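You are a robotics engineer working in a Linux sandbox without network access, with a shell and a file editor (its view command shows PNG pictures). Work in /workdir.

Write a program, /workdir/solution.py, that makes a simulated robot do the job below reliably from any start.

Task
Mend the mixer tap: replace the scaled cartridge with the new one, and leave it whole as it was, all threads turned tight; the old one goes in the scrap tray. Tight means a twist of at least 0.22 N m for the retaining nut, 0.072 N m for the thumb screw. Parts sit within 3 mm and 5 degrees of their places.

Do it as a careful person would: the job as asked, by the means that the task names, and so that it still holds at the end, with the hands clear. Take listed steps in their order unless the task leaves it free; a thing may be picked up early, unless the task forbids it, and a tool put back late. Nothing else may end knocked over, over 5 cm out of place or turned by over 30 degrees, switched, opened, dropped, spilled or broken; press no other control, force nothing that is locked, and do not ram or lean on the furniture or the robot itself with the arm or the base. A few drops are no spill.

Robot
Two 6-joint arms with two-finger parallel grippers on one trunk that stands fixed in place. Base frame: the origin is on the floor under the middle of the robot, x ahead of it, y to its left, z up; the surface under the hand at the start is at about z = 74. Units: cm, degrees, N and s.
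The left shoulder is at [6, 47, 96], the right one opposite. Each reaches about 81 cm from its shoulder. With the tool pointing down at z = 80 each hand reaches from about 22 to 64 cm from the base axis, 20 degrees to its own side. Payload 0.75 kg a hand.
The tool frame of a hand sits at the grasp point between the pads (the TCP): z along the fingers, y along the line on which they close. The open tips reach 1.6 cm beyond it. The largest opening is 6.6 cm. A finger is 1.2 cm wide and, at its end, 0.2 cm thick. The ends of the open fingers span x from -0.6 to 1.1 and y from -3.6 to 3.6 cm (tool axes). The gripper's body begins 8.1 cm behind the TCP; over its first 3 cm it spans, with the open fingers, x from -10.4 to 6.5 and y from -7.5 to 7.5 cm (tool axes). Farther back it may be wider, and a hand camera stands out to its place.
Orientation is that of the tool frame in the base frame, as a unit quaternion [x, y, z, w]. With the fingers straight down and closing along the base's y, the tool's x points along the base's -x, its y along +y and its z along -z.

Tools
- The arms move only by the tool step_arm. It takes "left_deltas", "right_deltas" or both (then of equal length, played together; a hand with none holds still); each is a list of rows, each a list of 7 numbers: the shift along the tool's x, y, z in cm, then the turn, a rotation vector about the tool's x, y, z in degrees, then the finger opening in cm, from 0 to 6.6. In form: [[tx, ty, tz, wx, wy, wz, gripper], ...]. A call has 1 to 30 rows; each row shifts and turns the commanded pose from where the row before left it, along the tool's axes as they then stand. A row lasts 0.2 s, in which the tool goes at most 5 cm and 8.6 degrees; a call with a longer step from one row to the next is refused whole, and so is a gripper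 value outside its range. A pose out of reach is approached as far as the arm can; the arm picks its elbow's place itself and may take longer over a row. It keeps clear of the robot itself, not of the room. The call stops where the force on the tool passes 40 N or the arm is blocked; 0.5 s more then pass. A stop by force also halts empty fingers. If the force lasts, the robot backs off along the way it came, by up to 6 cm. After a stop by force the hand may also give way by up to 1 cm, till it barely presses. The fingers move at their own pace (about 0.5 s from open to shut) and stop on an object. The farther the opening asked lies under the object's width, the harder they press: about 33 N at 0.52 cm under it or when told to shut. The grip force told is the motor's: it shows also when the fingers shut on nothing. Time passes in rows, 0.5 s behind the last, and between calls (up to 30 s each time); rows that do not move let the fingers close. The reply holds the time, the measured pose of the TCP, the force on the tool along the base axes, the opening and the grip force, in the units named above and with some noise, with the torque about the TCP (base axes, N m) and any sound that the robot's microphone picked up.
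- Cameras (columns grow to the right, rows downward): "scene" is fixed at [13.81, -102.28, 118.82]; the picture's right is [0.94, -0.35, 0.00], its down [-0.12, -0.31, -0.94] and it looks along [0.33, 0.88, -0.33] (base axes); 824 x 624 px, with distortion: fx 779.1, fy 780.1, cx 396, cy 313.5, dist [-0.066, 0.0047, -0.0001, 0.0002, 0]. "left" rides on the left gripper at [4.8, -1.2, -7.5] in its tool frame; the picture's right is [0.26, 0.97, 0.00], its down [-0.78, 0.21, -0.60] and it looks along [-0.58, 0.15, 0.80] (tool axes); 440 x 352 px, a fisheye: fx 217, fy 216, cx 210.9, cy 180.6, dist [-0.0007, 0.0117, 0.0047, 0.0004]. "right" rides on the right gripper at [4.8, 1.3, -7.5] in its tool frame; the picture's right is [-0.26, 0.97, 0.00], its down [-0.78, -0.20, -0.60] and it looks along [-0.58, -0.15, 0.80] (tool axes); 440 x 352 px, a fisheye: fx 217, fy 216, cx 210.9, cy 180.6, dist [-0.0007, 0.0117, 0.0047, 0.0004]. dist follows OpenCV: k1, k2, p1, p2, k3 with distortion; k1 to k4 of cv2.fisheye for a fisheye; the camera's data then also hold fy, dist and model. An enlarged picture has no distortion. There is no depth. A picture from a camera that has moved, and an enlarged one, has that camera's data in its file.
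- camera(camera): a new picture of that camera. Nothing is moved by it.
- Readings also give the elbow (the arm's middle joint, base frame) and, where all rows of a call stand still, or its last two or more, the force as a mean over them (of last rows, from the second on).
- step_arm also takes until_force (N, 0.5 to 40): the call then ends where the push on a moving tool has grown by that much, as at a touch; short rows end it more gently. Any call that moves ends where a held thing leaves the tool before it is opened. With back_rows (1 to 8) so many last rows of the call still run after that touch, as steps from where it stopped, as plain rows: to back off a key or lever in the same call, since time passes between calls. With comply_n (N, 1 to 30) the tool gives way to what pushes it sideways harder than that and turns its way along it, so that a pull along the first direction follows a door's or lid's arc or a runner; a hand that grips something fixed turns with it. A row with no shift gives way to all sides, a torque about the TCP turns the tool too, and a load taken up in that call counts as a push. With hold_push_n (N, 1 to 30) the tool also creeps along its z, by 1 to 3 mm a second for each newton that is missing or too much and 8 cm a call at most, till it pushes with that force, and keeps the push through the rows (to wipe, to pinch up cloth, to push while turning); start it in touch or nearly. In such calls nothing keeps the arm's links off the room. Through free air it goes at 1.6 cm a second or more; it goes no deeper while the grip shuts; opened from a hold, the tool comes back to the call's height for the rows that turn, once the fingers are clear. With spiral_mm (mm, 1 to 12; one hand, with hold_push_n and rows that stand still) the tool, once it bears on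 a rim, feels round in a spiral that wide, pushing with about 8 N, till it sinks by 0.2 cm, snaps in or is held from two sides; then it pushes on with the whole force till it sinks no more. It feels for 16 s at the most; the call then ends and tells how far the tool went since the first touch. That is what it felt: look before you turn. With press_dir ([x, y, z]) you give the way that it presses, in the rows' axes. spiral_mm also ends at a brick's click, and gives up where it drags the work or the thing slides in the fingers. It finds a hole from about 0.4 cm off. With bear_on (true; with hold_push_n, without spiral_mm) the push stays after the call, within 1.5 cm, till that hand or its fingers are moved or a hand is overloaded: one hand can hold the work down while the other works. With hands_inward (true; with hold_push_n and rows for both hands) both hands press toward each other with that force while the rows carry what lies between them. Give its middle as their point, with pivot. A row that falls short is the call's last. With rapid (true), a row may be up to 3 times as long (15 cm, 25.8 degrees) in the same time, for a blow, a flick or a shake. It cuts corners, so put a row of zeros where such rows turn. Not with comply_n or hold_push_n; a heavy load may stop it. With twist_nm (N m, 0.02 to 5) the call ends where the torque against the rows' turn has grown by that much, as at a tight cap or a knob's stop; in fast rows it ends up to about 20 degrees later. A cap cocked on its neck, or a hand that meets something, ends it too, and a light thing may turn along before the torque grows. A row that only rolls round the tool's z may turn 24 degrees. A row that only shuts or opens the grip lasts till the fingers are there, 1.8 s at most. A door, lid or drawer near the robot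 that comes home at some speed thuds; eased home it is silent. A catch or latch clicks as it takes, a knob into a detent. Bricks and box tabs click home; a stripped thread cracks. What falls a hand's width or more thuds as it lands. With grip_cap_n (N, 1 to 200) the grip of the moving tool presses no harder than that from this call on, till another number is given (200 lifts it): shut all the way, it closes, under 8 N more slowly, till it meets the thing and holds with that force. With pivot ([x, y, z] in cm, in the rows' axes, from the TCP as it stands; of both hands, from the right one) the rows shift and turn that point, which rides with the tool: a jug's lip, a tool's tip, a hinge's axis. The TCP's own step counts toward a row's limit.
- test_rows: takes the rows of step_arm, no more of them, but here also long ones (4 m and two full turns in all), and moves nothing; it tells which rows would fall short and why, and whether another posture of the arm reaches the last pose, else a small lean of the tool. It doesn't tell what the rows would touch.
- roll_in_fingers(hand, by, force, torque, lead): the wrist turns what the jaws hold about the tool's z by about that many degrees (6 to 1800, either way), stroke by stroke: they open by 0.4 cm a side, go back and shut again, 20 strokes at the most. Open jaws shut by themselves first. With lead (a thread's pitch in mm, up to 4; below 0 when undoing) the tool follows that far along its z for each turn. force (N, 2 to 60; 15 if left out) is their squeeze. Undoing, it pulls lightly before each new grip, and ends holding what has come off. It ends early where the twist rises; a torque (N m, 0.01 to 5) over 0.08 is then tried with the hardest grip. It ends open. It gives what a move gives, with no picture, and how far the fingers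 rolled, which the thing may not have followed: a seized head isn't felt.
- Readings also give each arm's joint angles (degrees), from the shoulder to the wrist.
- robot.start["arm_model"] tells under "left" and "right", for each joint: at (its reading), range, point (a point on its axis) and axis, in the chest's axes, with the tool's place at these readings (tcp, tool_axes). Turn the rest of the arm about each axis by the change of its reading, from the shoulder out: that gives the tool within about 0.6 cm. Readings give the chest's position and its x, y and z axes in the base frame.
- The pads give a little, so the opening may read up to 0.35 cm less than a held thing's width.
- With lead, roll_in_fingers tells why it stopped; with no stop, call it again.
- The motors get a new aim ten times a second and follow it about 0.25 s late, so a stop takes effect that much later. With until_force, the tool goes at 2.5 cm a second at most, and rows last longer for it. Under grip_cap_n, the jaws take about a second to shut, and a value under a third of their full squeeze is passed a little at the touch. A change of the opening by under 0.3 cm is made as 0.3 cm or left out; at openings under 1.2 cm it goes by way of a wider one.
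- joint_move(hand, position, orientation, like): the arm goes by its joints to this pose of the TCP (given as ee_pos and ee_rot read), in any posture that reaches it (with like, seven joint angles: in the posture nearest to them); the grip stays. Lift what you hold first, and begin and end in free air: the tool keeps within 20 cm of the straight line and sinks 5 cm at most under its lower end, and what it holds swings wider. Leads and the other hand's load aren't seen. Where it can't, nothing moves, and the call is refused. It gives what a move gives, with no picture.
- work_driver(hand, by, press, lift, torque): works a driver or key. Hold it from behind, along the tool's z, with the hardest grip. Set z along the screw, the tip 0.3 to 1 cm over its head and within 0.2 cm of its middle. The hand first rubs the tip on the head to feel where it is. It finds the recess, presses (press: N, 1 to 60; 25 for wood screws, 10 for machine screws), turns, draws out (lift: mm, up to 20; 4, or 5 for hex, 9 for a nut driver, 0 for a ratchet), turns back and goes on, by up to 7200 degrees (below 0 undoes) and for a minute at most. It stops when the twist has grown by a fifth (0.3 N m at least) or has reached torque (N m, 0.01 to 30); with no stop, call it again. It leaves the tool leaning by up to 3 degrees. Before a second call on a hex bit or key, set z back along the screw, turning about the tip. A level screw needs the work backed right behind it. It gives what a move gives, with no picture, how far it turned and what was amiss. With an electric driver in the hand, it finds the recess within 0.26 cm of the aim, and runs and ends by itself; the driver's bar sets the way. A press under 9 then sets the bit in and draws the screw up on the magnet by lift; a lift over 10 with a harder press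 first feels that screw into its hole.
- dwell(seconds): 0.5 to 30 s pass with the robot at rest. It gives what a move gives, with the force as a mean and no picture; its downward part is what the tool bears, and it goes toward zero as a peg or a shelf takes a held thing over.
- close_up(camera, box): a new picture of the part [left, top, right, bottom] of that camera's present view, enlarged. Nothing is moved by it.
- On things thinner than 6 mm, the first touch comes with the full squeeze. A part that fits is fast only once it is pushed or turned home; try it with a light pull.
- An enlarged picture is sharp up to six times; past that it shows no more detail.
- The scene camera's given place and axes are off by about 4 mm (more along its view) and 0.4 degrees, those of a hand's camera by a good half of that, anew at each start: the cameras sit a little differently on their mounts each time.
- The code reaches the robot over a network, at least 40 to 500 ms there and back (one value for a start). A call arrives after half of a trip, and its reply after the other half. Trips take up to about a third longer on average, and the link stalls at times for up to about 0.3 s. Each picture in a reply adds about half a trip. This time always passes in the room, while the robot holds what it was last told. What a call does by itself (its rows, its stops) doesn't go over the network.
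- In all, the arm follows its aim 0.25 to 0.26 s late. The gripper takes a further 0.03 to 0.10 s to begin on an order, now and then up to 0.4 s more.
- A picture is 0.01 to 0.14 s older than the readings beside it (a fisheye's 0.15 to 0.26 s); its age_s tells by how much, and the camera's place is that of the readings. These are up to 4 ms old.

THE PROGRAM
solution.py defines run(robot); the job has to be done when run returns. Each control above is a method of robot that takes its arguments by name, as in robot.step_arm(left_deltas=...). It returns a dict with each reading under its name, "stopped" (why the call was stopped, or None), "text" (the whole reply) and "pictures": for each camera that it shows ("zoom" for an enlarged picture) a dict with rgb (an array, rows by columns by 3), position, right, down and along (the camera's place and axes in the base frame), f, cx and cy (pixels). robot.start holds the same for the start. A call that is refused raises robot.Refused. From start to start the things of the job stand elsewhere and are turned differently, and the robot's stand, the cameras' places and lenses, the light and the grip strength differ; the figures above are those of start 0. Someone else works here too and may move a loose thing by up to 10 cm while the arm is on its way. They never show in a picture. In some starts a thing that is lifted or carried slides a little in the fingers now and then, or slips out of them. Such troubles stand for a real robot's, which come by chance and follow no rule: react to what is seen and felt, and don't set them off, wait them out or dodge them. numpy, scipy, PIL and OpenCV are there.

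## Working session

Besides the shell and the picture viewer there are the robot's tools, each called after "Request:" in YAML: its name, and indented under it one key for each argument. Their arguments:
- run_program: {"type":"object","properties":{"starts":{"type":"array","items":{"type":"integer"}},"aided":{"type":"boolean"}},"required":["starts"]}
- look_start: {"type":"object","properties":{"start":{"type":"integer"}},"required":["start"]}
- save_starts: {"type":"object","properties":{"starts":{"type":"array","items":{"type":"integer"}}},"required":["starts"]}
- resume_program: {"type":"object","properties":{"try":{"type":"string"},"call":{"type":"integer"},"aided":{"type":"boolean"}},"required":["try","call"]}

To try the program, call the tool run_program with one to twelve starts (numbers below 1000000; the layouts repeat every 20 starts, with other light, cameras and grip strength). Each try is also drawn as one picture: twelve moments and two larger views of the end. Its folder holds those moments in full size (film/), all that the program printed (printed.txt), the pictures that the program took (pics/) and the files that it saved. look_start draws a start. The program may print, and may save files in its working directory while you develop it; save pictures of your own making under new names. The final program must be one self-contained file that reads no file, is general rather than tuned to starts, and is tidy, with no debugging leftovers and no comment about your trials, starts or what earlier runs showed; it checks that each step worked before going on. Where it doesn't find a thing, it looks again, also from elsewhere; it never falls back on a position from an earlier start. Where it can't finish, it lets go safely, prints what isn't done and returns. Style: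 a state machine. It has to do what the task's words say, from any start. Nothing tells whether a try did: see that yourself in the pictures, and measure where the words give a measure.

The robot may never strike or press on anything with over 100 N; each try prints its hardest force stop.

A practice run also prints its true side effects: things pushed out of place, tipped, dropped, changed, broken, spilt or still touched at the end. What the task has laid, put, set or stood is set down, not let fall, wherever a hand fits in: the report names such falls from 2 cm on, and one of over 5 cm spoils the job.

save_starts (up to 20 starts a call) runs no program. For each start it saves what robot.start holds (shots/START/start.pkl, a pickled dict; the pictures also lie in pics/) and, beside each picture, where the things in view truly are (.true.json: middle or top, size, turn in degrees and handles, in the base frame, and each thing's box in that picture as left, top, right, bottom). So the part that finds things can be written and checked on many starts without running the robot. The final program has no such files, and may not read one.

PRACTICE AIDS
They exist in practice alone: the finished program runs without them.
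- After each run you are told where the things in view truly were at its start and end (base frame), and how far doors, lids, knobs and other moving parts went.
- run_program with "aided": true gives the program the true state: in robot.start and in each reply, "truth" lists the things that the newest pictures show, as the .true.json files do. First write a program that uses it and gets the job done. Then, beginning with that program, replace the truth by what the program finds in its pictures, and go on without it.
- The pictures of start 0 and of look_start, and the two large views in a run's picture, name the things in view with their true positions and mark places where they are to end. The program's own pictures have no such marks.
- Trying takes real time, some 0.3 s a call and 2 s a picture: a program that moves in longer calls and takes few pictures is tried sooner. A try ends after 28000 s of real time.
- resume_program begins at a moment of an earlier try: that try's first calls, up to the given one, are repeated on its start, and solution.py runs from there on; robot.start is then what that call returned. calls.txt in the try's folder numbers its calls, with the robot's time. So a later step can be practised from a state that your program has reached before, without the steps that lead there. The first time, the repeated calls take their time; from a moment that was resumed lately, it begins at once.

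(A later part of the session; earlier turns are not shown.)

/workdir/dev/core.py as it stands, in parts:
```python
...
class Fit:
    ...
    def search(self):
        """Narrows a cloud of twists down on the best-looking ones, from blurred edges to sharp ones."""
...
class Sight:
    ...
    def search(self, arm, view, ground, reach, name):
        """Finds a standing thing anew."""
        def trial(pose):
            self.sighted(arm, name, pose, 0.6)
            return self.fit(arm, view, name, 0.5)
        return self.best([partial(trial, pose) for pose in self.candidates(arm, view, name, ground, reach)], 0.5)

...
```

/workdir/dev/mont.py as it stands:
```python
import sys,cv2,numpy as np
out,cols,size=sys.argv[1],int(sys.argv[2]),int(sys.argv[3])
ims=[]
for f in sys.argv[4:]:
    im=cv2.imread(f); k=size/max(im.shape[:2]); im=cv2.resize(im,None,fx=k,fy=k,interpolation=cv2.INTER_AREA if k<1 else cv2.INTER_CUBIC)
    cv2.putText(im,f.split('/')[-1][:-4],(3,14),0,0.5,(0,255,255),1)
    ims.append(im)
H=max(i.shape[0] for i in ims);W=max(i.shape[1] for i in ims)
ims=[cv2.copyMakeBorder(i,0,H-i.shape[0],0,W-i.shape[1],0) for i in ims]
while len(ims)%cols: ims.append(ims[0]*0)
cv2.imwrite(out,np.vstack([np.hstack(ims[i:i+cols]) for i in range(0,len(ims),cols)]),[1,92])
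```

```bash
cd /workdir/runs/038_start135; awk '/STATE hand_over/{p=1} p{print; n++} n>90{exit}' log.txt | cut -c1-230
```

```text
[251 405s] == STATE hand_over [] 138 MB 00:19:40
[251 405s]   free_place right old <function Job.hand_over.<locals>.merit at 0x7f5b3e2ffce0> -> (array([30., -2., 74.]), np.float64(-58.33542349566702))
[251 405s] set_down right old
[253 412s]    fit old OK n 210 share 0.65 0.65 sur 0.6 [-0.    0.01  0.01 -0.04 -0.12  0.06]
[253 412s]    truth old [30.1, -2.4, 80.2] [76.9, 83.5] yaw -149.0 tilt 0 | belief [30.72 -1.83 76.79] yaw -148 tilt 0.4
[254 414s]   settle 6.65 0.25 -> True [-0.06 -0.14  0.22 -0.05 -0.25  0.36] elbow 77
[260 420s]   creep -1.8 3 -> False p[29.94 -1.71 80.58] F[-1.2 -3.5  1.9] Tz 0.05 q6 122.3 w 0.92 32.9  
[263 424s]    fit old OK n 311 share 0.81 0.82 sur 1.4 [-0.02 -0.03 -0.11 -0.03  0.11 -0.08]
[263 424s]    truth old [29.3, -2.4, 77.3] [74.0, 80.6] yaw -150.0 tilt 0 | belief [29.94 -1.75 73.99] yaw -149 tilt 0.0
[264 429s] == STATE resume [] 138 MB 00:20:04
[264 429s] == STATE take_over [] 138 MB 00:20:04
[267 436s]    fit tap OK n 100 share 0.96 sur 0.8 [ 1.04 -0.57  0.11 -0.3  -0.7  -0.7 ]
[267 436s]    fit left OK n 57 share 0.89 sur 4.1 [ 0.15 -0.32 -0.26  0.82  0.18 -0.65]
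[267 436s] approach left old -63.86
[267 436s]   choose_grip left old -63.86 -> [-58.7   0.    0. ] wt 5 room 4.0
[269 438s]    fit old OK n 319 share 0.82 0.82 sur 1.6 [ 0.04  0.06 -0.27 -0.2   0.71 -0.02]
[269 438s]    fit old OK n 319 share 0.83 0.83 sur 3.0 [  0.06   0.05  -0.27  -0.06   0.72 -14.99]
[269 438s]    fit old FAIL n 326 share 0.52 0.52 sur 2.1 [ 0.07  0.04 -0.25  0.3   0.71 -9.93]
[269 438s]    fit old FAIL n 296 share 0.48 0.49 sur 1.4 [ 0.08  0.02 -0.26  0.52  0.47  5.62]
[269 438s]    fit old FAIL n 314 share 0.51 0.50 sur 1.2 [ 0.09  0.   -0.26  0.63  0.31  1.72]
[269 438s]    fit old OK n 315 share 0.69 0.69 sur 2.6 [ 0.08 -0.02 -0.2   0.78  0.06 14.73]
[269 438s]    fit old OK n 315 share 0.69 0.70 sur 0.9 [ 0.07 -0.04 -0.2   0.77 -0.05 -0.23]
[269 438s]    fit old OK n 315 share 0.69 0.69 sur 2.7 [  0.06  -0.06  -0.19   0.76  -0.17 -15.15]
[269 438s]    fit old FAIL n 314 share 0.52 0.50 sur 1.3 [ 0.03 -0.07 -0.24  0.7  -0.24 -0.08]
[269 438s]    fit old FAIL n 318 share 0.51 0.52 sur 1.3 [ 0.01 -0.07 -0.23  0.63 -0.39 -1.21]
[269 438s]    fit old FAIL n 307 share 0.49 0.49 sur 1.2 [ 0.   -0.08 -0.23  0.42 -0.68 -2.4 ]
[269 438s]    fit old OK n 320 share 0.83 0.82 sur 2.8 [-0.02 -0.06 -0.27  0.36 -0.67 14.91]
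[269 438s]   choose_grip left old -63.86 -> [-58.7   0.    0. ] wt 5 room 4.0
[272 450s]   settle 1.6 -> False [ 0.08 -0.27  0.3  -0.08 -0.27  0.16] elbow 61
[272 450s] !! SETBACK the old does not let the fingers round it | truth {'mixer body': ([32.8, -17.9, 80.7], -102.0, 0), 'new cartridge': ([50.2, -55.1, 77.7], -83.0, 0), 'mixer lever': ([42.8, -44.6, 75.9], 178.0, 0), 'dome shrou
[272 450s] == STATE recover [] 138 MB 00:20:27
[284 463s]   creep 0.6 10 -> True p[29.97 -1.41 81.75] F[ 4.2 -8.6 -4.1] Tz 0.03 q6 4.6 w 4.2 0.1  
[285 465s] == STATE resume [] 138 MB 00:20:39
[285 465s] == STATE retrieve [] 138 MB 00:20:39
[289 476s]    fit old on its side FAIL n 160 share 0.24 0.24 sur 1.9 [ 0.22 -0.04  0.59 -2.19  0.66 -6.74]
[289 476s]    fit old on its side FAIL n 158 share 0.29 0.33 sur 1.8 [-0.42  0.03 -0.33  4.84 -1.01  7.88]
[289 476s]    fit old on its side FAIL n 143 share 0.21 0.20 sur 1.6 [ 0.28 -0.12  0.3   4.65  0.84 -5.57]
[289 476s]    fit old on its side FAIL n 158 share 0.12 0.05 sur 2.9 [-0.72 -0.51  0.36  9.25 -2.28  8.83]
[289 476s]    fit old OK n 324 share 0.83 0.83 sur 1.4 [-0.07  0.2  -0.45 -0.18 -0.    4.34]
[289 476s]    fit old OK n 335 share 0.56 0.47 sur 0.8 [-0.18  0.07 -0.24  0.58  2.24  1.43]
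[289 476s]    fit old OK n 337 share 0.57 0.57 sur 1.1 [ 0.08 -0.17 -0.36 -2.09 -2.13 -2.74]
[289 476s]    fit old OK n 321 share 0.58 0.55 sur 1.4 [ 0.2   0.26 -0.2  -1.93  2.4  -5.2 ]
[289 476s] identify old
[294 494s]    fit old on its side FAIL n 135 share 0.31 0.31 sur 0.7 [-0.01 -0.19 -0.01  3.72 -0.02  0.15]
[294 494s]    fit old on its side FAIL n 140 share 0.25 0.25 sur 3.0 [  0.68  -0.15  -0.02  -6.8    1.9  -12.48]
[294 494s]    fit old on its side FAIL n 157 share 0.30 0.32 sur 4.3 [-0.65 -0.7   0.96  0.57 -1.97 16.38]
[294 494s]    fit old on its side FAIL n 163 share 0.31 0.26 sur 3.6 [-0.38 -0.53  1.08 11.42 -1.07  8.78]
[294 494s]    fit old on its side FAIL n 158 share 0.37 0.37 sur 3.4 [  0.58  -0.09   0.92   0.67   1.81 -12.34]
[294 494s]    fit old on its side FAIL n 138 share 0.19 0.25 sur 3.0 [  0.26  -0.26  -0.53  -1.83   0.6  -15.59]
[294 494s]    fit old on its side FAIL n 158 share 0.13 0.15 sur 3.0 [ 0.08 -1.32  0.19 11.84  0.25 -3.14]
[294 494s]    fit old on its side FAIL n 158 share 0.27 0.25 sur 1.8 [ 0.37  0.03  0.55 -3.04  1.01  5.52]
[294 494s]    fit old OK n 310 share 0.57 0.58 sur 1.5 [ 0.12 -0.12 -0.07  0.1  -0.17 -7.06]
[294 494s]    fit old OK n 300 share 0.65 0.64 sur 4.4 [-0.43 -0.74  0.07 -0.47  0.49  0.02]
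[294 494s]    fit old OK n 305 share 0.67 0.68 sur 1.3 [-0.07 -0.14 -0.03 -0.19 -0.11 -5.94]
[294 494s]    fit old OK n 311 share 0.73 0.74 sur 4.5 [-0.83  0.15  0.07  0.33  0.59 -1.88]
[294 494s]    fit old OK n 298 share 0.60 0.63 sur 0.3 [-0.03  0.05 -0.1  -0.06 -0.07  0.33]
[294 494s]    fit old OK n 308 share 0.21 0.61 sur 2.8 [-0.29  0.81  0.01  0.22  0.09  5.48]
[294 494s]    fit old OK n 313 share 0.65 0.65 sur 2.2 [ 0.54 -0.96 -0.1   0.33  0.05 -5.47]
[294 494s]    fit old OK n 314 share 0.72 0.89 sur 4.2 [ -0.31  -0.79   0.07  -0.55  -0.16 -14.26]
[294 494s]   identify old -> ('old', array([30.06, -2.26, 73.96]), 26, 0) {'centre': [29.4, -2.6, 77.3], 'yaw': -155.0, 'tilt': 0}
[295 508s] == STATE resume [] 138 MB 00:21:20
[295 508s] == STATE take_over [] 138 MB 00:21:20
[298 514s]    fit tap OK n 114 share 0.89 0.90 sur 0.9 [-0.01 -0.02  0.08  0.14  0.08  0.09]
[298 514s]    fit left OK n 57 share 0.91 sur 2.0 [ 0.01 -0.02 -0.02  0.37  0.13 -0.27]
[298 514s] approach left old -63.97
[298 514s]   choose_grip left old -63.97 -> [-64.   0.   0.] wt -0 room 3.9
[300 517s]    fit old OK n 315 share 0.82 0.82 sur 3.3 [ 0.28  0.22 -0.04  0.4   0.07 -0.65]
[300 517s]    fit old OK n 315 share 0.82 0.82 sur 4.5 [  0.33   0.14  -0.04   0.39   0.03 -15.61]
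[300 517s]    fit old FAIL n 325 share 0.54 0.54 sur 3.5 [  0.35   0.04  -0.01   0.22  -0.11 -10.48]
[300 517s]    fit old FAIL n 299 share 0.44 0.43 sur 2.3 [ 0.34 -0.06 -0.03  0.11 -0.08 -0.43]
[300 517s]    fit old FAIL n 305 share 0.50 0.50 sur 1.8 [ 0.32 -0.14 -0.    0.06 -0.13 -3.22]
[300 517s]    fit old OK n 313 share 0.68 0.67 sur 2.8 [ 0.27 -0.22  0.01  0.01 -0.15 14.51]
[300 517s]    fit old OK n 313 share 0.67 0.68 sur 1.2 [ 0.21 -0.28  0.01 -0.01 -0.16 -0.21]
[300 517s]    fit old OK n 313 share 0.68 0.68 sur 2.7 [  0.13  -0.33   0.01  -0.03  -0.14 -15.07]
[300 517s]    fit old OK n 313 share 0.53 0.69 sur 4.5 [  0.04  -0.35   0.01  -0.04  -0.11 -29.95]
[300 517s]    fit old FAIL n 313 share 0.52 0.52 sur 2.1 [ -0.05  -0.35  -0.03  -0.2   -0.31 -10.76]
[300 517s]    fit old FAIL n 310 share 0.52 0.52 sur 1.4 [-0.15 -0.32 -0.02 -0.25 -0.03 -6.6 ]
[300 517s]    fit old OK n 317 share 0.80 0.80 sur 2.7 [-0.21 -0.29 -0.05 -0.45 -0.13 14.3 ]
[300 517s]   choose_grip left old -63.97 -> [-64.7   0.    0. ] wt -1 room 3.9
[303 528s]   settle 1.6 -> False [ 0.05 -0.27  0.36  0.22 -0.31  0.16] elbow 60
[303 528s] !! SETBACK the old does not let the fingers round it | truth {'mixer body': ([32.8, -17.9, 80.7], -102.0, 0), 'new cartridge': ([50.2, -55.1, 77.7], -83.0, 0), 'mixer lever': ([42.8, -44.6, 75.9], 178.0, 0), 'dome shrou
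[303 528s] == STATE recover [] 138 MB 00:21:40
[316 542s]   creep 0.6 10 -> True p[30.41 -1.53 81.77] F[  5.1 -11.5  -2.6] Tz -0.05 q6 -0.9 w 4.18 0.1  
[317 545s] == STATE resume [] 138 MB 00:21:52
[317 545s] == STATE retrieve [] 138 MB 00:21:52
[321 556s]    fit old on its side FAIL n 165 share 0.22 0.22 sur 1.6 [ 0.36 -0.53  0.05 -1.01  1.11 -5.96]
[321 556s]    fit old on its side FAIL n 136 share 0.22 0.26 sur 1.0 [-0.08 -0.26  0.09 -5.19 -0.2   0.32]
[321 556s]    fit old on its side FAIL n 141 share 0.22 0.22 sur 2.3 [ 0.21 -0.52  0.56 -0.09  0.69 -8.46]
[321 556s]    fit old on its side FAIL n 164 share 0.23 0.19 sur 1.2 [ 0.27  0.45 -0.03 -4.31  0.83 -2.33]
[321 556s]    fit old OK n 335 share 0.81 0.80 sur 1.7 [ 0.04  0.05 -0.23  0.08 -0.05  8.07]
[321 556s]    fit old OK n 331 share 0.55 0.58 sur 0.5 [ 0.05  0.1  -0.04  1.65  0.85 -1.92]
```

```bash
cd /workdir/runs/038_start135; ls 26[5-9]* 27[0-2]* 29[6-9]*; python3 /workdir/dev/mont.py /tmp/m.jpg 2 700 267_*.jpg 269_*.jpg 298_*.jpg 300_*.jpg; grep -h "fit left\|fit right" /workdir/runs/*/log.txt | awk '{print}' | grep left | cut -c1-140 | tail -60
```

```text
267.pkl
267_tap.jpg
269.pkl
269_old.jpg
298.pkl
298_tap.jpg
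[573 1400s]    fit left OK n 56 share 1.00 sur 2.0 [-0.04  0.02  0.36 -0.04  0.16  0.08]
[612 2022s]    fit left OK n 57 share 0.96 sur 2.4 [ 0.03 -0.09  0.37  0.11 -0.03  0.01]
[367 886s]    fit left OK n 57 share 0.88 sur 2.8 [ 0.04 -0.28  0.35  0.13  0.04  0.14]
[585 1379s]    fit left OK n 56 share 0.93 sur 1.4 [ 0.21 -0.07 -0.    0.16  0.11 -0.1 ]
[392 806s]    fit left OK n 57 share 0.98 sur 1.9 [-0.1  -0.01 -0.13 -0.25  0.09  0.24]
[748 2556s]    fit left OK n 56 share 0.98 sur 2.4 [-0.27 -0.    0.11  0.11  0.12 -0.05]
[885 3214s]    fit left OK n 56 share 0.88 sur 0.8 [-0.02  0.01  0.02 -0.02 -0.02  0.  ]
[1002 3986s]    fit left OK n 56 share 0.89 sur 0.5 [-0.01  0.    0.01  0.01 -0.04 -0.02]
[1088 4369s]    fit left OK n 56 share 1.00 sur 0.5 [-0.01 -0.    0.02  0.03 -0.04 -0.01]
[1134 4553s]    fit left OK n 56 share 1.00 sur 0.5 [-0.01 -0.    0.01  0.05 -0.05 -0.01]
[1145 4577s]    fit left OK n 56 share 0.98 sur 0.3 [-0.01 -0.    0.01  0.04 -0.02 -0.  ]
[1155 4601s]    fit left OK n 56 share 0.98 sur 0.3 [-0.01 -0.    0.01  0.05 -0.03 -0.  ]
[1204 4777s]    fit left OK n 56 share 1.00 sur 0.3 [-0.   -0.    0.01  0.05 -0.03 -0.01]
[1216 4803s]    fit left OK n 56 share 1.00 sur 0.3 [-0.   -0.    0.    0.06 -0.07 -0.  ]
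[1229 4830s]    fit left OK n 56 share 1.00 sur 0.3 [-0.   -0.    0.    0.06 -0.07 -0.  ]
[1242 4857s]    fit left OK n 56 share 1.00 sur 0.3 [-0.   -0.    0.    0.06 -0.07 -0.  ]
[1254 4883s]    fit left OK n 56 share 1.00 sur 0.3 [-0.   -0.    0.    0.04 -0.07  0.  ]
[1267 4909s]    fit left OK n 56 share 1.00 sur 0.3 [-0.   -0.    0.    0.05 -0.06 -0.  ]
[52 120s]    fit left OK n 56 share 0.96 sur 3.2 [-0.25 -0.02  0.55 -0.12  0.09  0.2 ]
[258 424s]    fit left OK n 57 share 0.89 sur 2.2 [-0.2  -0.24 -0.05 -0.09  0.02  0.19]
[282 501s]    fit left OK n 57 share 1.00 sur 1.8 [ 0.26 -0.   -0.2  -0.05  0.21  0.07]
[288 534s]    fit left OK n 57 share 1.00 sur 1.2 [-0.06 -0.12  0.05 -0.03  0.02  0.21]
[306 595s]    fit left OK n 56 share 1.00 sur 0.5 [-0.01  0.    0.02  0.   -0.01  0.05]
[312 526s]    fit left OK n 56 share 1.00 sur 0.9 [-0.02 -0.12  0.06  0.04  0.05  0.03]
[52 119s]    fit left OK n 56 share 1.00 sur 3.1 [-0.26 -0.04  0.54 -0.08  0.03  0.19]
[312 598s]    fit left OK n 56 share 0.98 sur 0.6 [-0.01  0.    0.04 -0.04  0.06  0.02]
[688 1243s]    fit left OK n 56 share 0.98 sur 0.3 [-0.   -0.    0.01 -0.04  0.04  0.  ]
[715 1295s]    fit left OK n 56 share 0.98 sur 0.6 [-0.01 -0.    0.03 -0.05  0.07  0.  ]
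[741 1346s]    fit left OK n 56 share 0.98 sur 0.4 [-0.01 -0.    0.01 -0.04  0.06  0.01]
[773 1404s]    fit left OK n 56 share 0.98 sur 0.7 [-0.02  0.    0.03 -0.03  0.09  0.01]
[802 1459s]    fit left OK n 56 share 0.98 sur 0.6 [-0.01 -0.    0.02 -0.02  0.1   0.  ]
[830 1512s]    fit left OK n 56 share 0.98 sur 0.5 [-0.01 -0.    0.   -0.02  0.1   0.  ]
[854 1560s]    fit left OK n 56 share 1.00 sur 0.5 [-0.01 -0.    0.01 -0.02  0.07 -0.01]
[881 1612s]    fit left OK n 56 share 0.98 sur 0.6 [-0.01 -0.    0.01 -0.02  0.09  0.  ]
[908 1663s]    fit left OK n 56 share 1.00 sur 0.5 [-0.01 -0.    0.01 -0.02  0.08 -0.01]
[937 1720s]    fit left OK n 56 share 0.98 sur 0.6 [-0.01 -0.    0.01 -0.01  0.09  0.  ]
[969 1778s]    fit left OK n 56 share 0.98 sur 0.6 [-0.01 -0.    0.01 -0.    0.09 -0.  ]
[996 1830s]    fit left OK n 56 share 0.98 sur 0.7 [-0.01 -0.    0.01  0.    0.11  0.  ]
[1029 1889s]    fit left OK n 56 share 0.98 sur 0.7 [-0.01 -0.    0.01  0.01  0.13 -0.  ]
[1056 1940s]    fit left OK n 56 share 1.00 sur 0.7 [-0.01 -0.    0.01  0.    0.1  -0.01]
[1083 1992s]    fit left OK n 56 share 0.98 sur 0.8 [-0.01 -0.    0.01 -0.01  0.13  0.  ]
[1114 2046s]    fit left OK n 56 share 0.98 sur 0.7 [-0.01 -0.    0.01  0.01  0.11  0.  ]
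[1140 2098s]    fit left OK n 56 share 0.98 sur 0.7 [-0.01 -0.    0.01  0.01  0.09 -0.  ]
[1169 2153s]    fit left OK n 56 share 0.98 sur 0.9 [-0.02 -0.    0.01  0.    0.13 -0.  ]
[1202 2212s]    fit left OK n 56 share 0.98 sur 0.7 [-0.01 -0.    0.01  0.01  0.11 -0.  ]
[1231 2266s]    fit left OK n 56 share 0.98 sur 0.9 [-0.02 -0.    0.02  0.02  0.1   0.  ]
[1258 2318s]    fit left OK n 56 share 0.98 sur 0.9 [-0.02 -0.    0.02  0.    0.1   0.  ]
[1288 2372s]    fit left OK n 56 share 1.00 sur 0.9 [-0.01 -0.    0.01  0.    0.13 -0.  ]
[1315 2423s]    fit left OK n 56 share 0.98 sur 1.1 [-0.02 -0.    0.03  0.02  0.13  0.  ]
[1345 2477s]    fit left OK n 56 share 1.00 sur 0.8 [-0.02 -0.    0.02  0.    0.09 -0.  ]
[1377 2535s]    fit left OK n 56 share 0.98 sur 0.8 [-0.01 -0.    0.01 -0.    0.13  0.  ]
[1409 2594s]    fit left OK n 56 share 0.98 sur 0.9 [-0.01 -0.    0.01  0.01  0.15 -0.  ]
[276 429s]    fit left OK n 56 share 1.00 sur 2.7 [ 0.34  0.06 -0.41 -0.13  0.04 -0.02]
[283 436s]    fit left OK n 56 share 1.00 sur 1.7 [ 0.15 -0.09  0.19  0.03  0.01  0.05]
[261 482s]    fit left OK n 56 share 0.93 sur 1.1 [-0.07  0.08  0.01  0.2   0.03 -0.21]
[267 436s]    fit left OK n 57 share 0.89 sur 4.1 [ 0.15 -0.32 -0.26  0.82  0.18 -0.65]
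[298 514s]    fit left OK n 57 share 0.91 sur 2.0 [ 0.01 -0.02 -0.02  0.37  0.13 -0.27]
[330 591s]    fit left OK n 57 share 0.88 sur 1.4 [ 0.01 -0.01 -0.01  0.26  0.1  -0.16]
[363 671s]    fit left OK n 57 share 0.89 sur 1.1 [ 0.01 -0.01 -0.01  0.2   0.09 -0.11]
[397 749s]    fit left OK n 57 share 0.91 sur 1.0 [ 0.   -0.01 -0.    0.19  0.09 -0.08]ls: cannot access '27[0-2]*': No such file or directory
```

View /tmp/m.jpg

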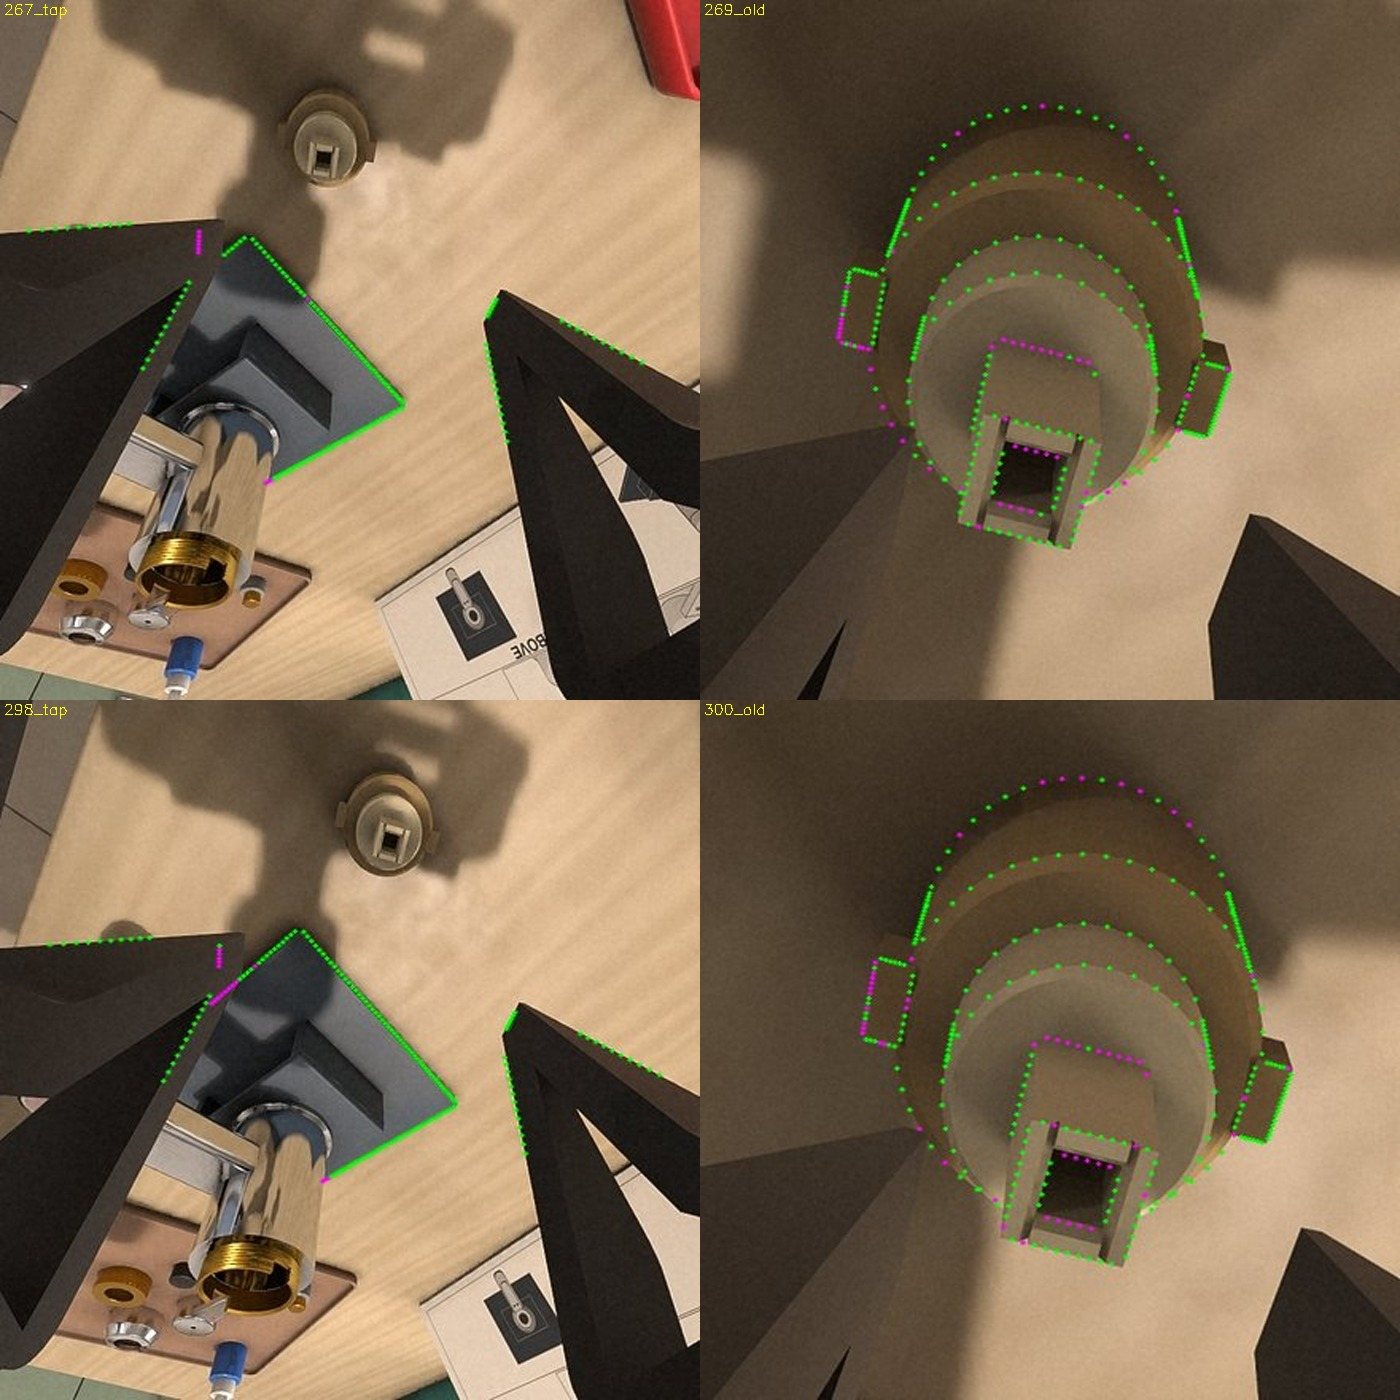

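```bash
cd /workdir/runs; for f in */log.txt; do r=$(grep -h "fit right" $f | head -4 | awk '{printf "%s/%s ", $9, $11}'); l=$(grep -h "fit left" $f | head -1 | awk '{printf "%s/%s ", $9, $11}'); [ -n "$r$l" ] && echo "${f%/log.txt} R $r L $l"; done | tail -120
```

```text
016_start0 R 1.00/2.0 0.93/0.6 1.00/0.4 0.98/0.4  L 1.00/4.0 
016_start4 R 1.00/3.8 0.93/0.6 0.96/0.5 1.00/0.5  L 0.98/2.1 
019_start1 R 1.00/1.7 0.93/0.4 1.00/0.6 0.95/0.4  L 1.00/2.1 
019_start10 R 1.00/0.8 0.91/0.4 1.00/0.2 1.00/0.3  L 1.00/1.5 
019_start11 R 1.00/1.9 0.91/0.5 1.00/0.3 1.00/0.4  L 0.82/1.7 
019_start13 R 1.00/1.2 1.00/0.4 1.00/0.3 1.00/0.3  L 0.96/2.8 
019_start14 R 0.96/0.7 1.00/0.6 0.98/0.7 0.98/0.6  L 0.91/3.4 
019_start2 R 1.00/2.1 1.00/0.4 1.00/0.3 0.89/0.3  L 
019_start3 R 1.00/1.4 1.00/0.5 1.00/0.7 1.00/0.6  L 0.89/1.4 
019_start5 R 0.98/1.3 1.00/1.0 1.00/0.6 0.98/0.6  L 1.00/3.0 
019_start6 R 1.00/0.8 0.93/0.4 0.96/0.6 1.00/0.5  L 0.98/2.3 
019_start7 R 1.00/3.4 0.98/0.6 0.96/0.5 1.00/0.6  L 1.00/1.2 
019_start8 R 1.00/2.8 0.91/1.2 0.89/0.9 1.00/0.7  L 0.98/2.3 
019_start9 R 1.00/1.8 0.89/0.4 1.00/0.4 1.00/0.3  L 0.95/2.6 
020_start2 R 0.98/1.9 1.00/0.4 1.00/0.3 0.93/0.3  L 
020_start20 R 1.00/2.2 0.93/0.4 1.00/0.3 0.98/0.3  L 
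020_start23 R 1.00/1.6 0.96/0.7 1.00/0.5 1.00/0.6  L 
020_start24 R 1.00/1.6 0.93/0.3 0.96/0.3 1.00/0.4  L 
020_start25 R 1.00/1.6 0.98/0.5 1.00/0.5 0.98/0.5  L 1.00/2.7 
020_start30 R 1.00/3.3 0.98/0.9 1.00/0.7 1.00/0.7  L 
020_start32 R 1.00/1.0 0.86/0.8 0.96/0.9 1.00/0.8  L 
020_start33 R 1.00/0.6 0.95/0.5 1.00/0.6 1.00/0.7  L 
020_start34 R 0.98/2.1 0.91/0.4 0.98/0.2 0.96/0.3  L 
020_start35 R 0.98/2.4 0.75/0.5 0.93/0.5 1.00/0.3  L 
020_start36 R 1.00/1.8 0.89/0.6 1.00/0.4 1.00/0.3  L 
020_start9 R 1.00/2.3 0.89/0.4 1.00/0.5 1.00/0.3  L 
025_start11 R 1.00/1.3 0.91/0.4 1.00/0.3 0.96/0.3  L 
025_start13 R 1.00/1.2 1.00/0.5 1.00/0.4 1.00/0.3  L 
025_start14 R 0.96/0.6 1.00/0.6 1.00/0.6 0.98/0.5  L 
025_start2 R 1.00/2.0 1.00/0.3 1.00/0.2 1.00/0.3  L 
025_start22 R 0.98/1.1 0.98/0.6 0.98/0.5 1.00/0.5  L 
025_start5 R 0.98/1.2 1.00/0.6 1.00/0.5 0.96/0.4  L 
025_start7 R 1.00/2.7 0.98/0.5 0.96/0.5 0.98/0.4  L 
025_start9 R 1.00/1.5 0.89/0.4 1.00/0.4 1.00/0.3  L 
026_start0 R 1.00/1.8 0.95/0.4 1.00/0.3 0.98/0.4  L 0.98/4.2 
026_start10 R 1.00/1.2 0.91/0.5 1.00/0.3 1.00/0.2  L 1.00/1.6 
026_start13 R 1.00/1.1 0.96/0.5 1.00/0.3 1.00/0.3  L 1.00/2.7 
026_start14 R 0.96/0.5 1.00/0.5 1.00/0.5 0.96/0.4  L 0.95/3.4 
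026_start15 R 1.00/1.4 0.82/0.9 0.93/0.8 1.00/0.7  L 0.91/1.5 
026_start16 R 1.00/0.8 0.89/0.5 1.00/0.5 1.00/0.4  L 0.84/1.2 
026_start17 R 1.00/1.9 0.96/0.5 1.00/0.4 0.98/0.3  L 0.88/1.8 
026_start18 R 1.00/2.1 0.91/0.6 0.96/0.5 1.00/0.4  L 0.96/2.2 
026_start19 R 1.00/1.2 1.00/0.8 0.96/0.6 0.98/0.5  L 1.00/2.3 
026_start2 R 1.00/1.9 1.00/0.3 1.00/0.3 1.00/0.4  L 1.00/0.8 
026_start22 R 0.96/1.0 1.00/0.6 1.00/0.5 1.00/0.6  L 1.00/1.8 
026_start4 R 1.00/3.9 0.93/0.7 0.96/0.4 1.00/0.4  L 0.95/2.2 
027_start40 R 1.00/1.6 0.93/0.3 1.00/0.3 0.96/0.3  L 
027_start41 R 1.00/1.9 0.98/0.6 1.00/0.5 0.98/0.4  L 
027_start43 R 1.00/0.7 0.98/1.0 1.00/1.2 1.00/1.1  L 
027_start44 R 1.00/0.5 0.91/0.3 0.96/0.3 1.00/0.3  L 
027_start45 R 1.00/4.2 0.95/0.9 1.00/0.7 0.98/0.7  L 
027_start46 R 1.00/1.2 0.93/0.5 0.96/0.5 0.98/0.4  L 
027_start47 R 1.00/0.5 1.00/0.4 0.93/0.2 1.00/0.3  L 
027_start48 R 1.00/1.8 0.95/0.4 1.00/0.4 1.00/0.3  L 
027_start49 R 0.98/2.8 0.88/0.9 1.00/0.4 1.00/0.4  L 
027_start50 R 1.00/2.5 0.91/0.7 1.00/0.5 1.00/0.6  L 
027_start51 R 1.00/1.2 0.91/0.3 1.00/0.4 0.95/0.4  L 
027_start52 R 0.96/0.4 0.82/0.5 0.95/0.6 1.00/0.6  L 
029_start40 R 1.00/1.5 0.93/0.4 1.00/0.4 0.96/0.4  L 
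029_start41 R 1.00/1.8 0.98/0.6 1.00/0.6 0.98/0.4  L 
029_start42 R 0.98/1.0 1.00/0.4 1.00/0.3 0.96/0.3  L 
029_start43 R 1.00/1.4 1.00/1.0 1.00/1.2 1.00/1.1  L 
029_start44 R 1.00/0.5 0.89/0.3 0.96/0.4 1.00/0.4  L 
029_start45 R 1.00/3.7 0.95/1.0 1.00/0.6 0.98/0.6  L 
029_start46 R 1.00/1.4 0.91/0.3 0.95/0.4 0.98/0.3  L 
029_start47 R 1.00/0.5 1.00/0.4 0.95/0.2 1.00/0.4  L 
030_start100 R 1.00/2.7 0.91/0.5 1.00/0.5 0.96/0.5  L 
030_start60 R 0.98/3.4 0.93/0.7 1.00/0.4 0.95/0.3  L 
030_start61 R 1.00/1.3 0.96/0.5 1.00/0.4 0.96/0.4  L 
030_start62 R 0.98/2.0 1.00/0.5 1.00/0.3 0.91/0.2  L 
030_start63 R 0.98/1.4 0.98/0.8 1.00/1.0 1.00/1.0  L 
030_start64 R 1.00/3.6 0.88/0.7 0.96/0.8 1.00/0.6  L 
030_start65 R 1.00/3.1 0.96/0.5 1.00/0.6 0.93/0.6  L 
030_start66 R 1.00/1.7 0.93/0.4 0.98/0.3 0.98/0.3  L 
030_start67 R 1.00/2.1 0.98/0.6 0.95/0.6 1.00/0.6  L 
030_start68 R 1.00/1.7 0.93/0.7 1.00/0.8 1.00/0.6  L 
030_start69 R 0.98/1.9 1.00/0.7 0.98/0.6 1.00/0.5  L 
030_start70 R 1.00/1.6 0.91/0.9 0.98/0.6 0.98/0.6  L 
031_start61 R 1.00/1.7 0.96/0.4 1.00/0.4 0.96/0.4  L 
031_start62 R 0.95/2.0 1.00/0.3 1.00/0.3 0.91/0.3  L 0.95/1.4 
031_start63 R 1.00/1.5 0.98/0.8 1.00/0.8 1.00/0.8  L 0.98/0.8 
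031_start66 R 1.00/1.7 0.93/0.4 0.93/0.3 1.00/0.3  L 0.79/3.7 
031_start69 R 0.98/1.8 0.98/0.5 0.98/0.4 1.00/0.4  L 
031_start71 R 1.00/2.3 0.95/0.5 1.00/0.3 1.00/0.3  L 0.98/2.2 
031_start72 R 1.00/0.8 0.88/0.6 0.95/0.7 1.00/0.6  L 0.95/2.4 
031_start73 R 1.00/0.7 0.96/0.7 1.00/0.6 1.00/0.5  L 1.00/2.0 
031_start74 R 0.98/1.9 0.93/0.4 1.00/0.5 0.98/0.4  L 0.96/2.4 
031_start75 R 1.00/1.2 0.86/0.4 0.93/0.8 1.00/0.7  L 0.88/2.8 
031_start76 R 1.00/1.4 0.91/0.5 1.00/0.3 1.00/0.4  L 0.93/1.4 
031_start77 R 1.00/0.5 0.93/0.3 1.00/0.3 1.00/0.3  L 0.98/1.9 
033_start80 R 1.00/2.2 0.96/0.8 1.00/0.9 0.98/0.8  L 
033_start81 R 1.00/3.3 0.93/0.9 0.96/0.6 0.98/0.7  L 
033_start82 R 0.96/2.0 1.00/0.4 1.00/0.4 0.95/0.4  L 0.98/2.4 
033_start83 R 1.00/2.4 0.95/0.7 1.00/0.8 1.00/0.9  L 0.96/3.2 
033_start84 R 1.00/1.1 0.98/0.3 0.96/0.2 1.00/0.3  L 0.89/2.2 
033_start85 R 1.00/0.9 1.00/0.6 1.00/0.6 0.98/0.5  L 1.00/1.8 
033_start86 R 1.00/2.2 0.95/0.6 0.98/0.3 0.96/0.3  L 
033_start87 R 1.00/2.0 1.00/0.5 0.98/0.6 1.00/0.6  L 1.00/1.2 
034_start81 R 1.00/3.3 0.93/0.8 0.88/0.6 0.96/0.5  L 
034_start82 R 0.96/1.2 1.00/0.4 1.00/0.5 0.98/0.4  L 1.00/0.9 
034_start83 R 1.00/2.4 0.93/0.5 1.00/0.6 1.00/0.7  L 1.00/3.1 
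034_start93 R 1.00/1.6 0.98/1.1 1.00/0.9 1.00/0.7  L 1.00/2.7 
034_start94 R 0.98/1.7 0.91/0.3 1.00/0.4 0.96/0.4  L 1.00/1.7 
038_start132 R 1.00/2.2 0.88/0.7 0.96/0.7 1.00/0.5  L 0.93/1.1 
038_start135 R 1.00/5.4 0.74/1.2 0.91/0.8 0.98/0.5  L 0.89/4.1 
```

```bash
cd /workdir/runs; cat > /tmp/st.py <<'E'
import glob,re,numpy as np
np.set_printoptions(precision=2,suppress=True,linewidth=200)
for side in ('right','left'):
    D={}
    for f in sorted(glob.glob('*/log.txt')):
        s=int(f.split('start')[1].split('/')[0]) if 'start' in f and f.split('start')[1].split('/')[0].isdigit() else None
        if s is None: continue
        for l in open(f):
            m=re.search(r'fit %s OK n \d+ share ([\d.]+) sur ([\d.]+) \[(.*)\]'%side,l)
            if m:
                if float(m[1])>=.95: D[s]=(float(m[2]),np.array(m[3].split(),float))
                break
    T=np.array([v[1] for v in D.values()]); S=np.array([v[0] for v in D.values()])
    print(side,len(T),'mean',T.mean(0),'sd',T.std(0),'max',np.abs(T).max(0),'sur rms',np.sqrt((S**2).mean()),np.sort(S)[-6:])
    w,v=np.linalg.eigh(np.cov(T[:,:3].T)); print(np.sqrt(w),'\n',v)
E
python3 /tmp/st.py; grep -h "fit right" 038_start135/log.txt | head -4; grep -n "fit \(left\|right\) FAIL" */log.txt | head
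```

```text
right 74 mean [ 0.09  0.02 -0.09  0.05  0.04 -0.02] sd [0.11 0.08 0.24 0.1  0.06 0.11] max [0.43 0.21 0.81 0.31 0.16 0.27] sur rms 2.0107817492814193 [3.3 3.4 3.6 3.7 3.9 5.4]
[0.08 0.08 0.25] 
 [[-0.44  0.85 -0.3 ]
 [-0.89 -0.46 -0.  ]
 [-0.14  0.27  0.95]]
left 29 mean [ 0.07 -0.04  0.04 -0.02  0.08  0.06] sd [0.2  0.13 0.3  0.13 0.07 0.1 ] max [0.62 0.33 0.6  0.35 0.23 0.24] sur rms 2.2684492652394757 [2.7 2.7 3.  3.1 3.4 4.2]
[0.13 0.15 0.34] 
 [[-0.4   0.8  -0.45]
 [-0.9  -0.43  0.03]
 [-0.16  0.42  0.89]]
[5 19s]    fit right OK n 58 share 1.00 sur 5.4 [ 0.37  0.12 -0.81  0.05 -0.02  0.27]
[8 24s]    fit right OK n 58 share 0.74 sur 1.2 [ 0.02  0.01 -0.06 -0.06  0.06  0.05]
[12 36s]    fit right OK n 58 share 0.91 sur 0.8 [ 0.01  0.01 -0.03 -0.04  0.07  0.05]
[15 42s]    fit right OK n 58 share 0.98 sur 0.5 [ 0.01  0.   -0.02 -0.05  0.06  0.02]
```

```bash
cd /workdir/runs; python3 /workdir/dev/mont.py /tmp/m.jpg 3 480 038_start135/005_tap.jpg 038_start135/008_tap.jpg 038_start135/018_scrap.jpg 038_start132/005_tap.jpg 038_start132/018_scrap.jpg 031_start66/018_scrap.jpg; ls 031_start66 | head -30
```

```text
000_tray.jpg
003.pkl
003_plate.jpg
005.pkl
005_tap.jpg
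006.pkl
006_cover.jpg
008.pkl
008_tap.jpg
009.pkl
009_cover.jpg
012.pkl
012_tap.jpg
013.pkl
013_cover.jpg
015.pkl
015_tap.jpg
016.pkl
016_cover.jpg
018.pkl
018_scrap.jpg
021.pkl
021_tray.jpg
022.pkl
022_holder.jpg
024.pkl
024_tap.jpg
025.pkl
025_cover.jpg
034.pkl
```

View /tmp/m.jpg

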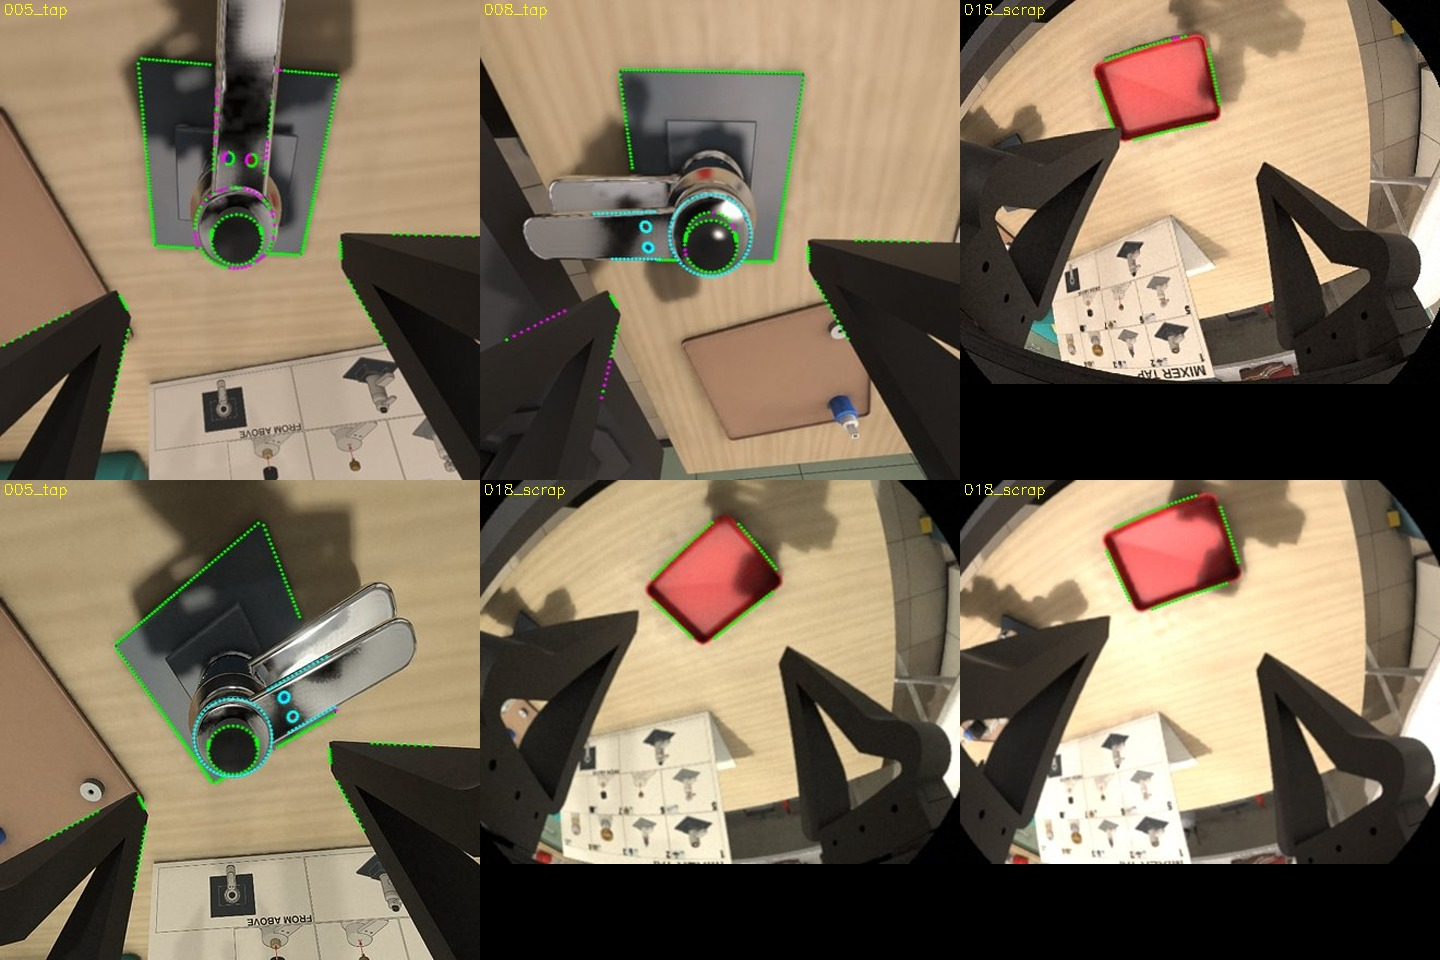

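```bash
cd /workdir/runs/037_start132; cat printed.txt | head; ls pics | grep png | awk -F_ '$1>=295 && $1<=345' | tr '\n' ' '; cat pics/316_*.json | head -c 900; python3 /workdir/dev/mont.py /tmp/m.jpg 4 400 $(ls pics/*.png | awk -F'[/_]' '$2>=300 && $2<=345' | head -12)
```

```text
hand_over: the old left the fingers
scrap: the old on its side is not where it was
retrieve: the old was not found
retrieve: the old was not found
retrieve: the old was not found
retrieve: the old was not found
Not done: the old cartridge is not in the scrap tray; not fitted: new, nut, dome, lever, screw, cover
296_zoom.png 301_zoom.png 303_zoom.png 316_zoom.png 318_zoom.png 319_zoom.png 320_zoom.png 322_zoom.png 323_zoom.png 332_zoom.png 344_zoom.png {"position": [32.88, 2.12, 85.46], "right": [-0.702, 0.7112, -0.0384], "down": [0.5341, 0.5613, 0.6322], "along": [0.4712, 0.4233, -0.7738], "f": 427.0, "cx": 152.8, "cy": 410.9, "age_s": 0.211}
```

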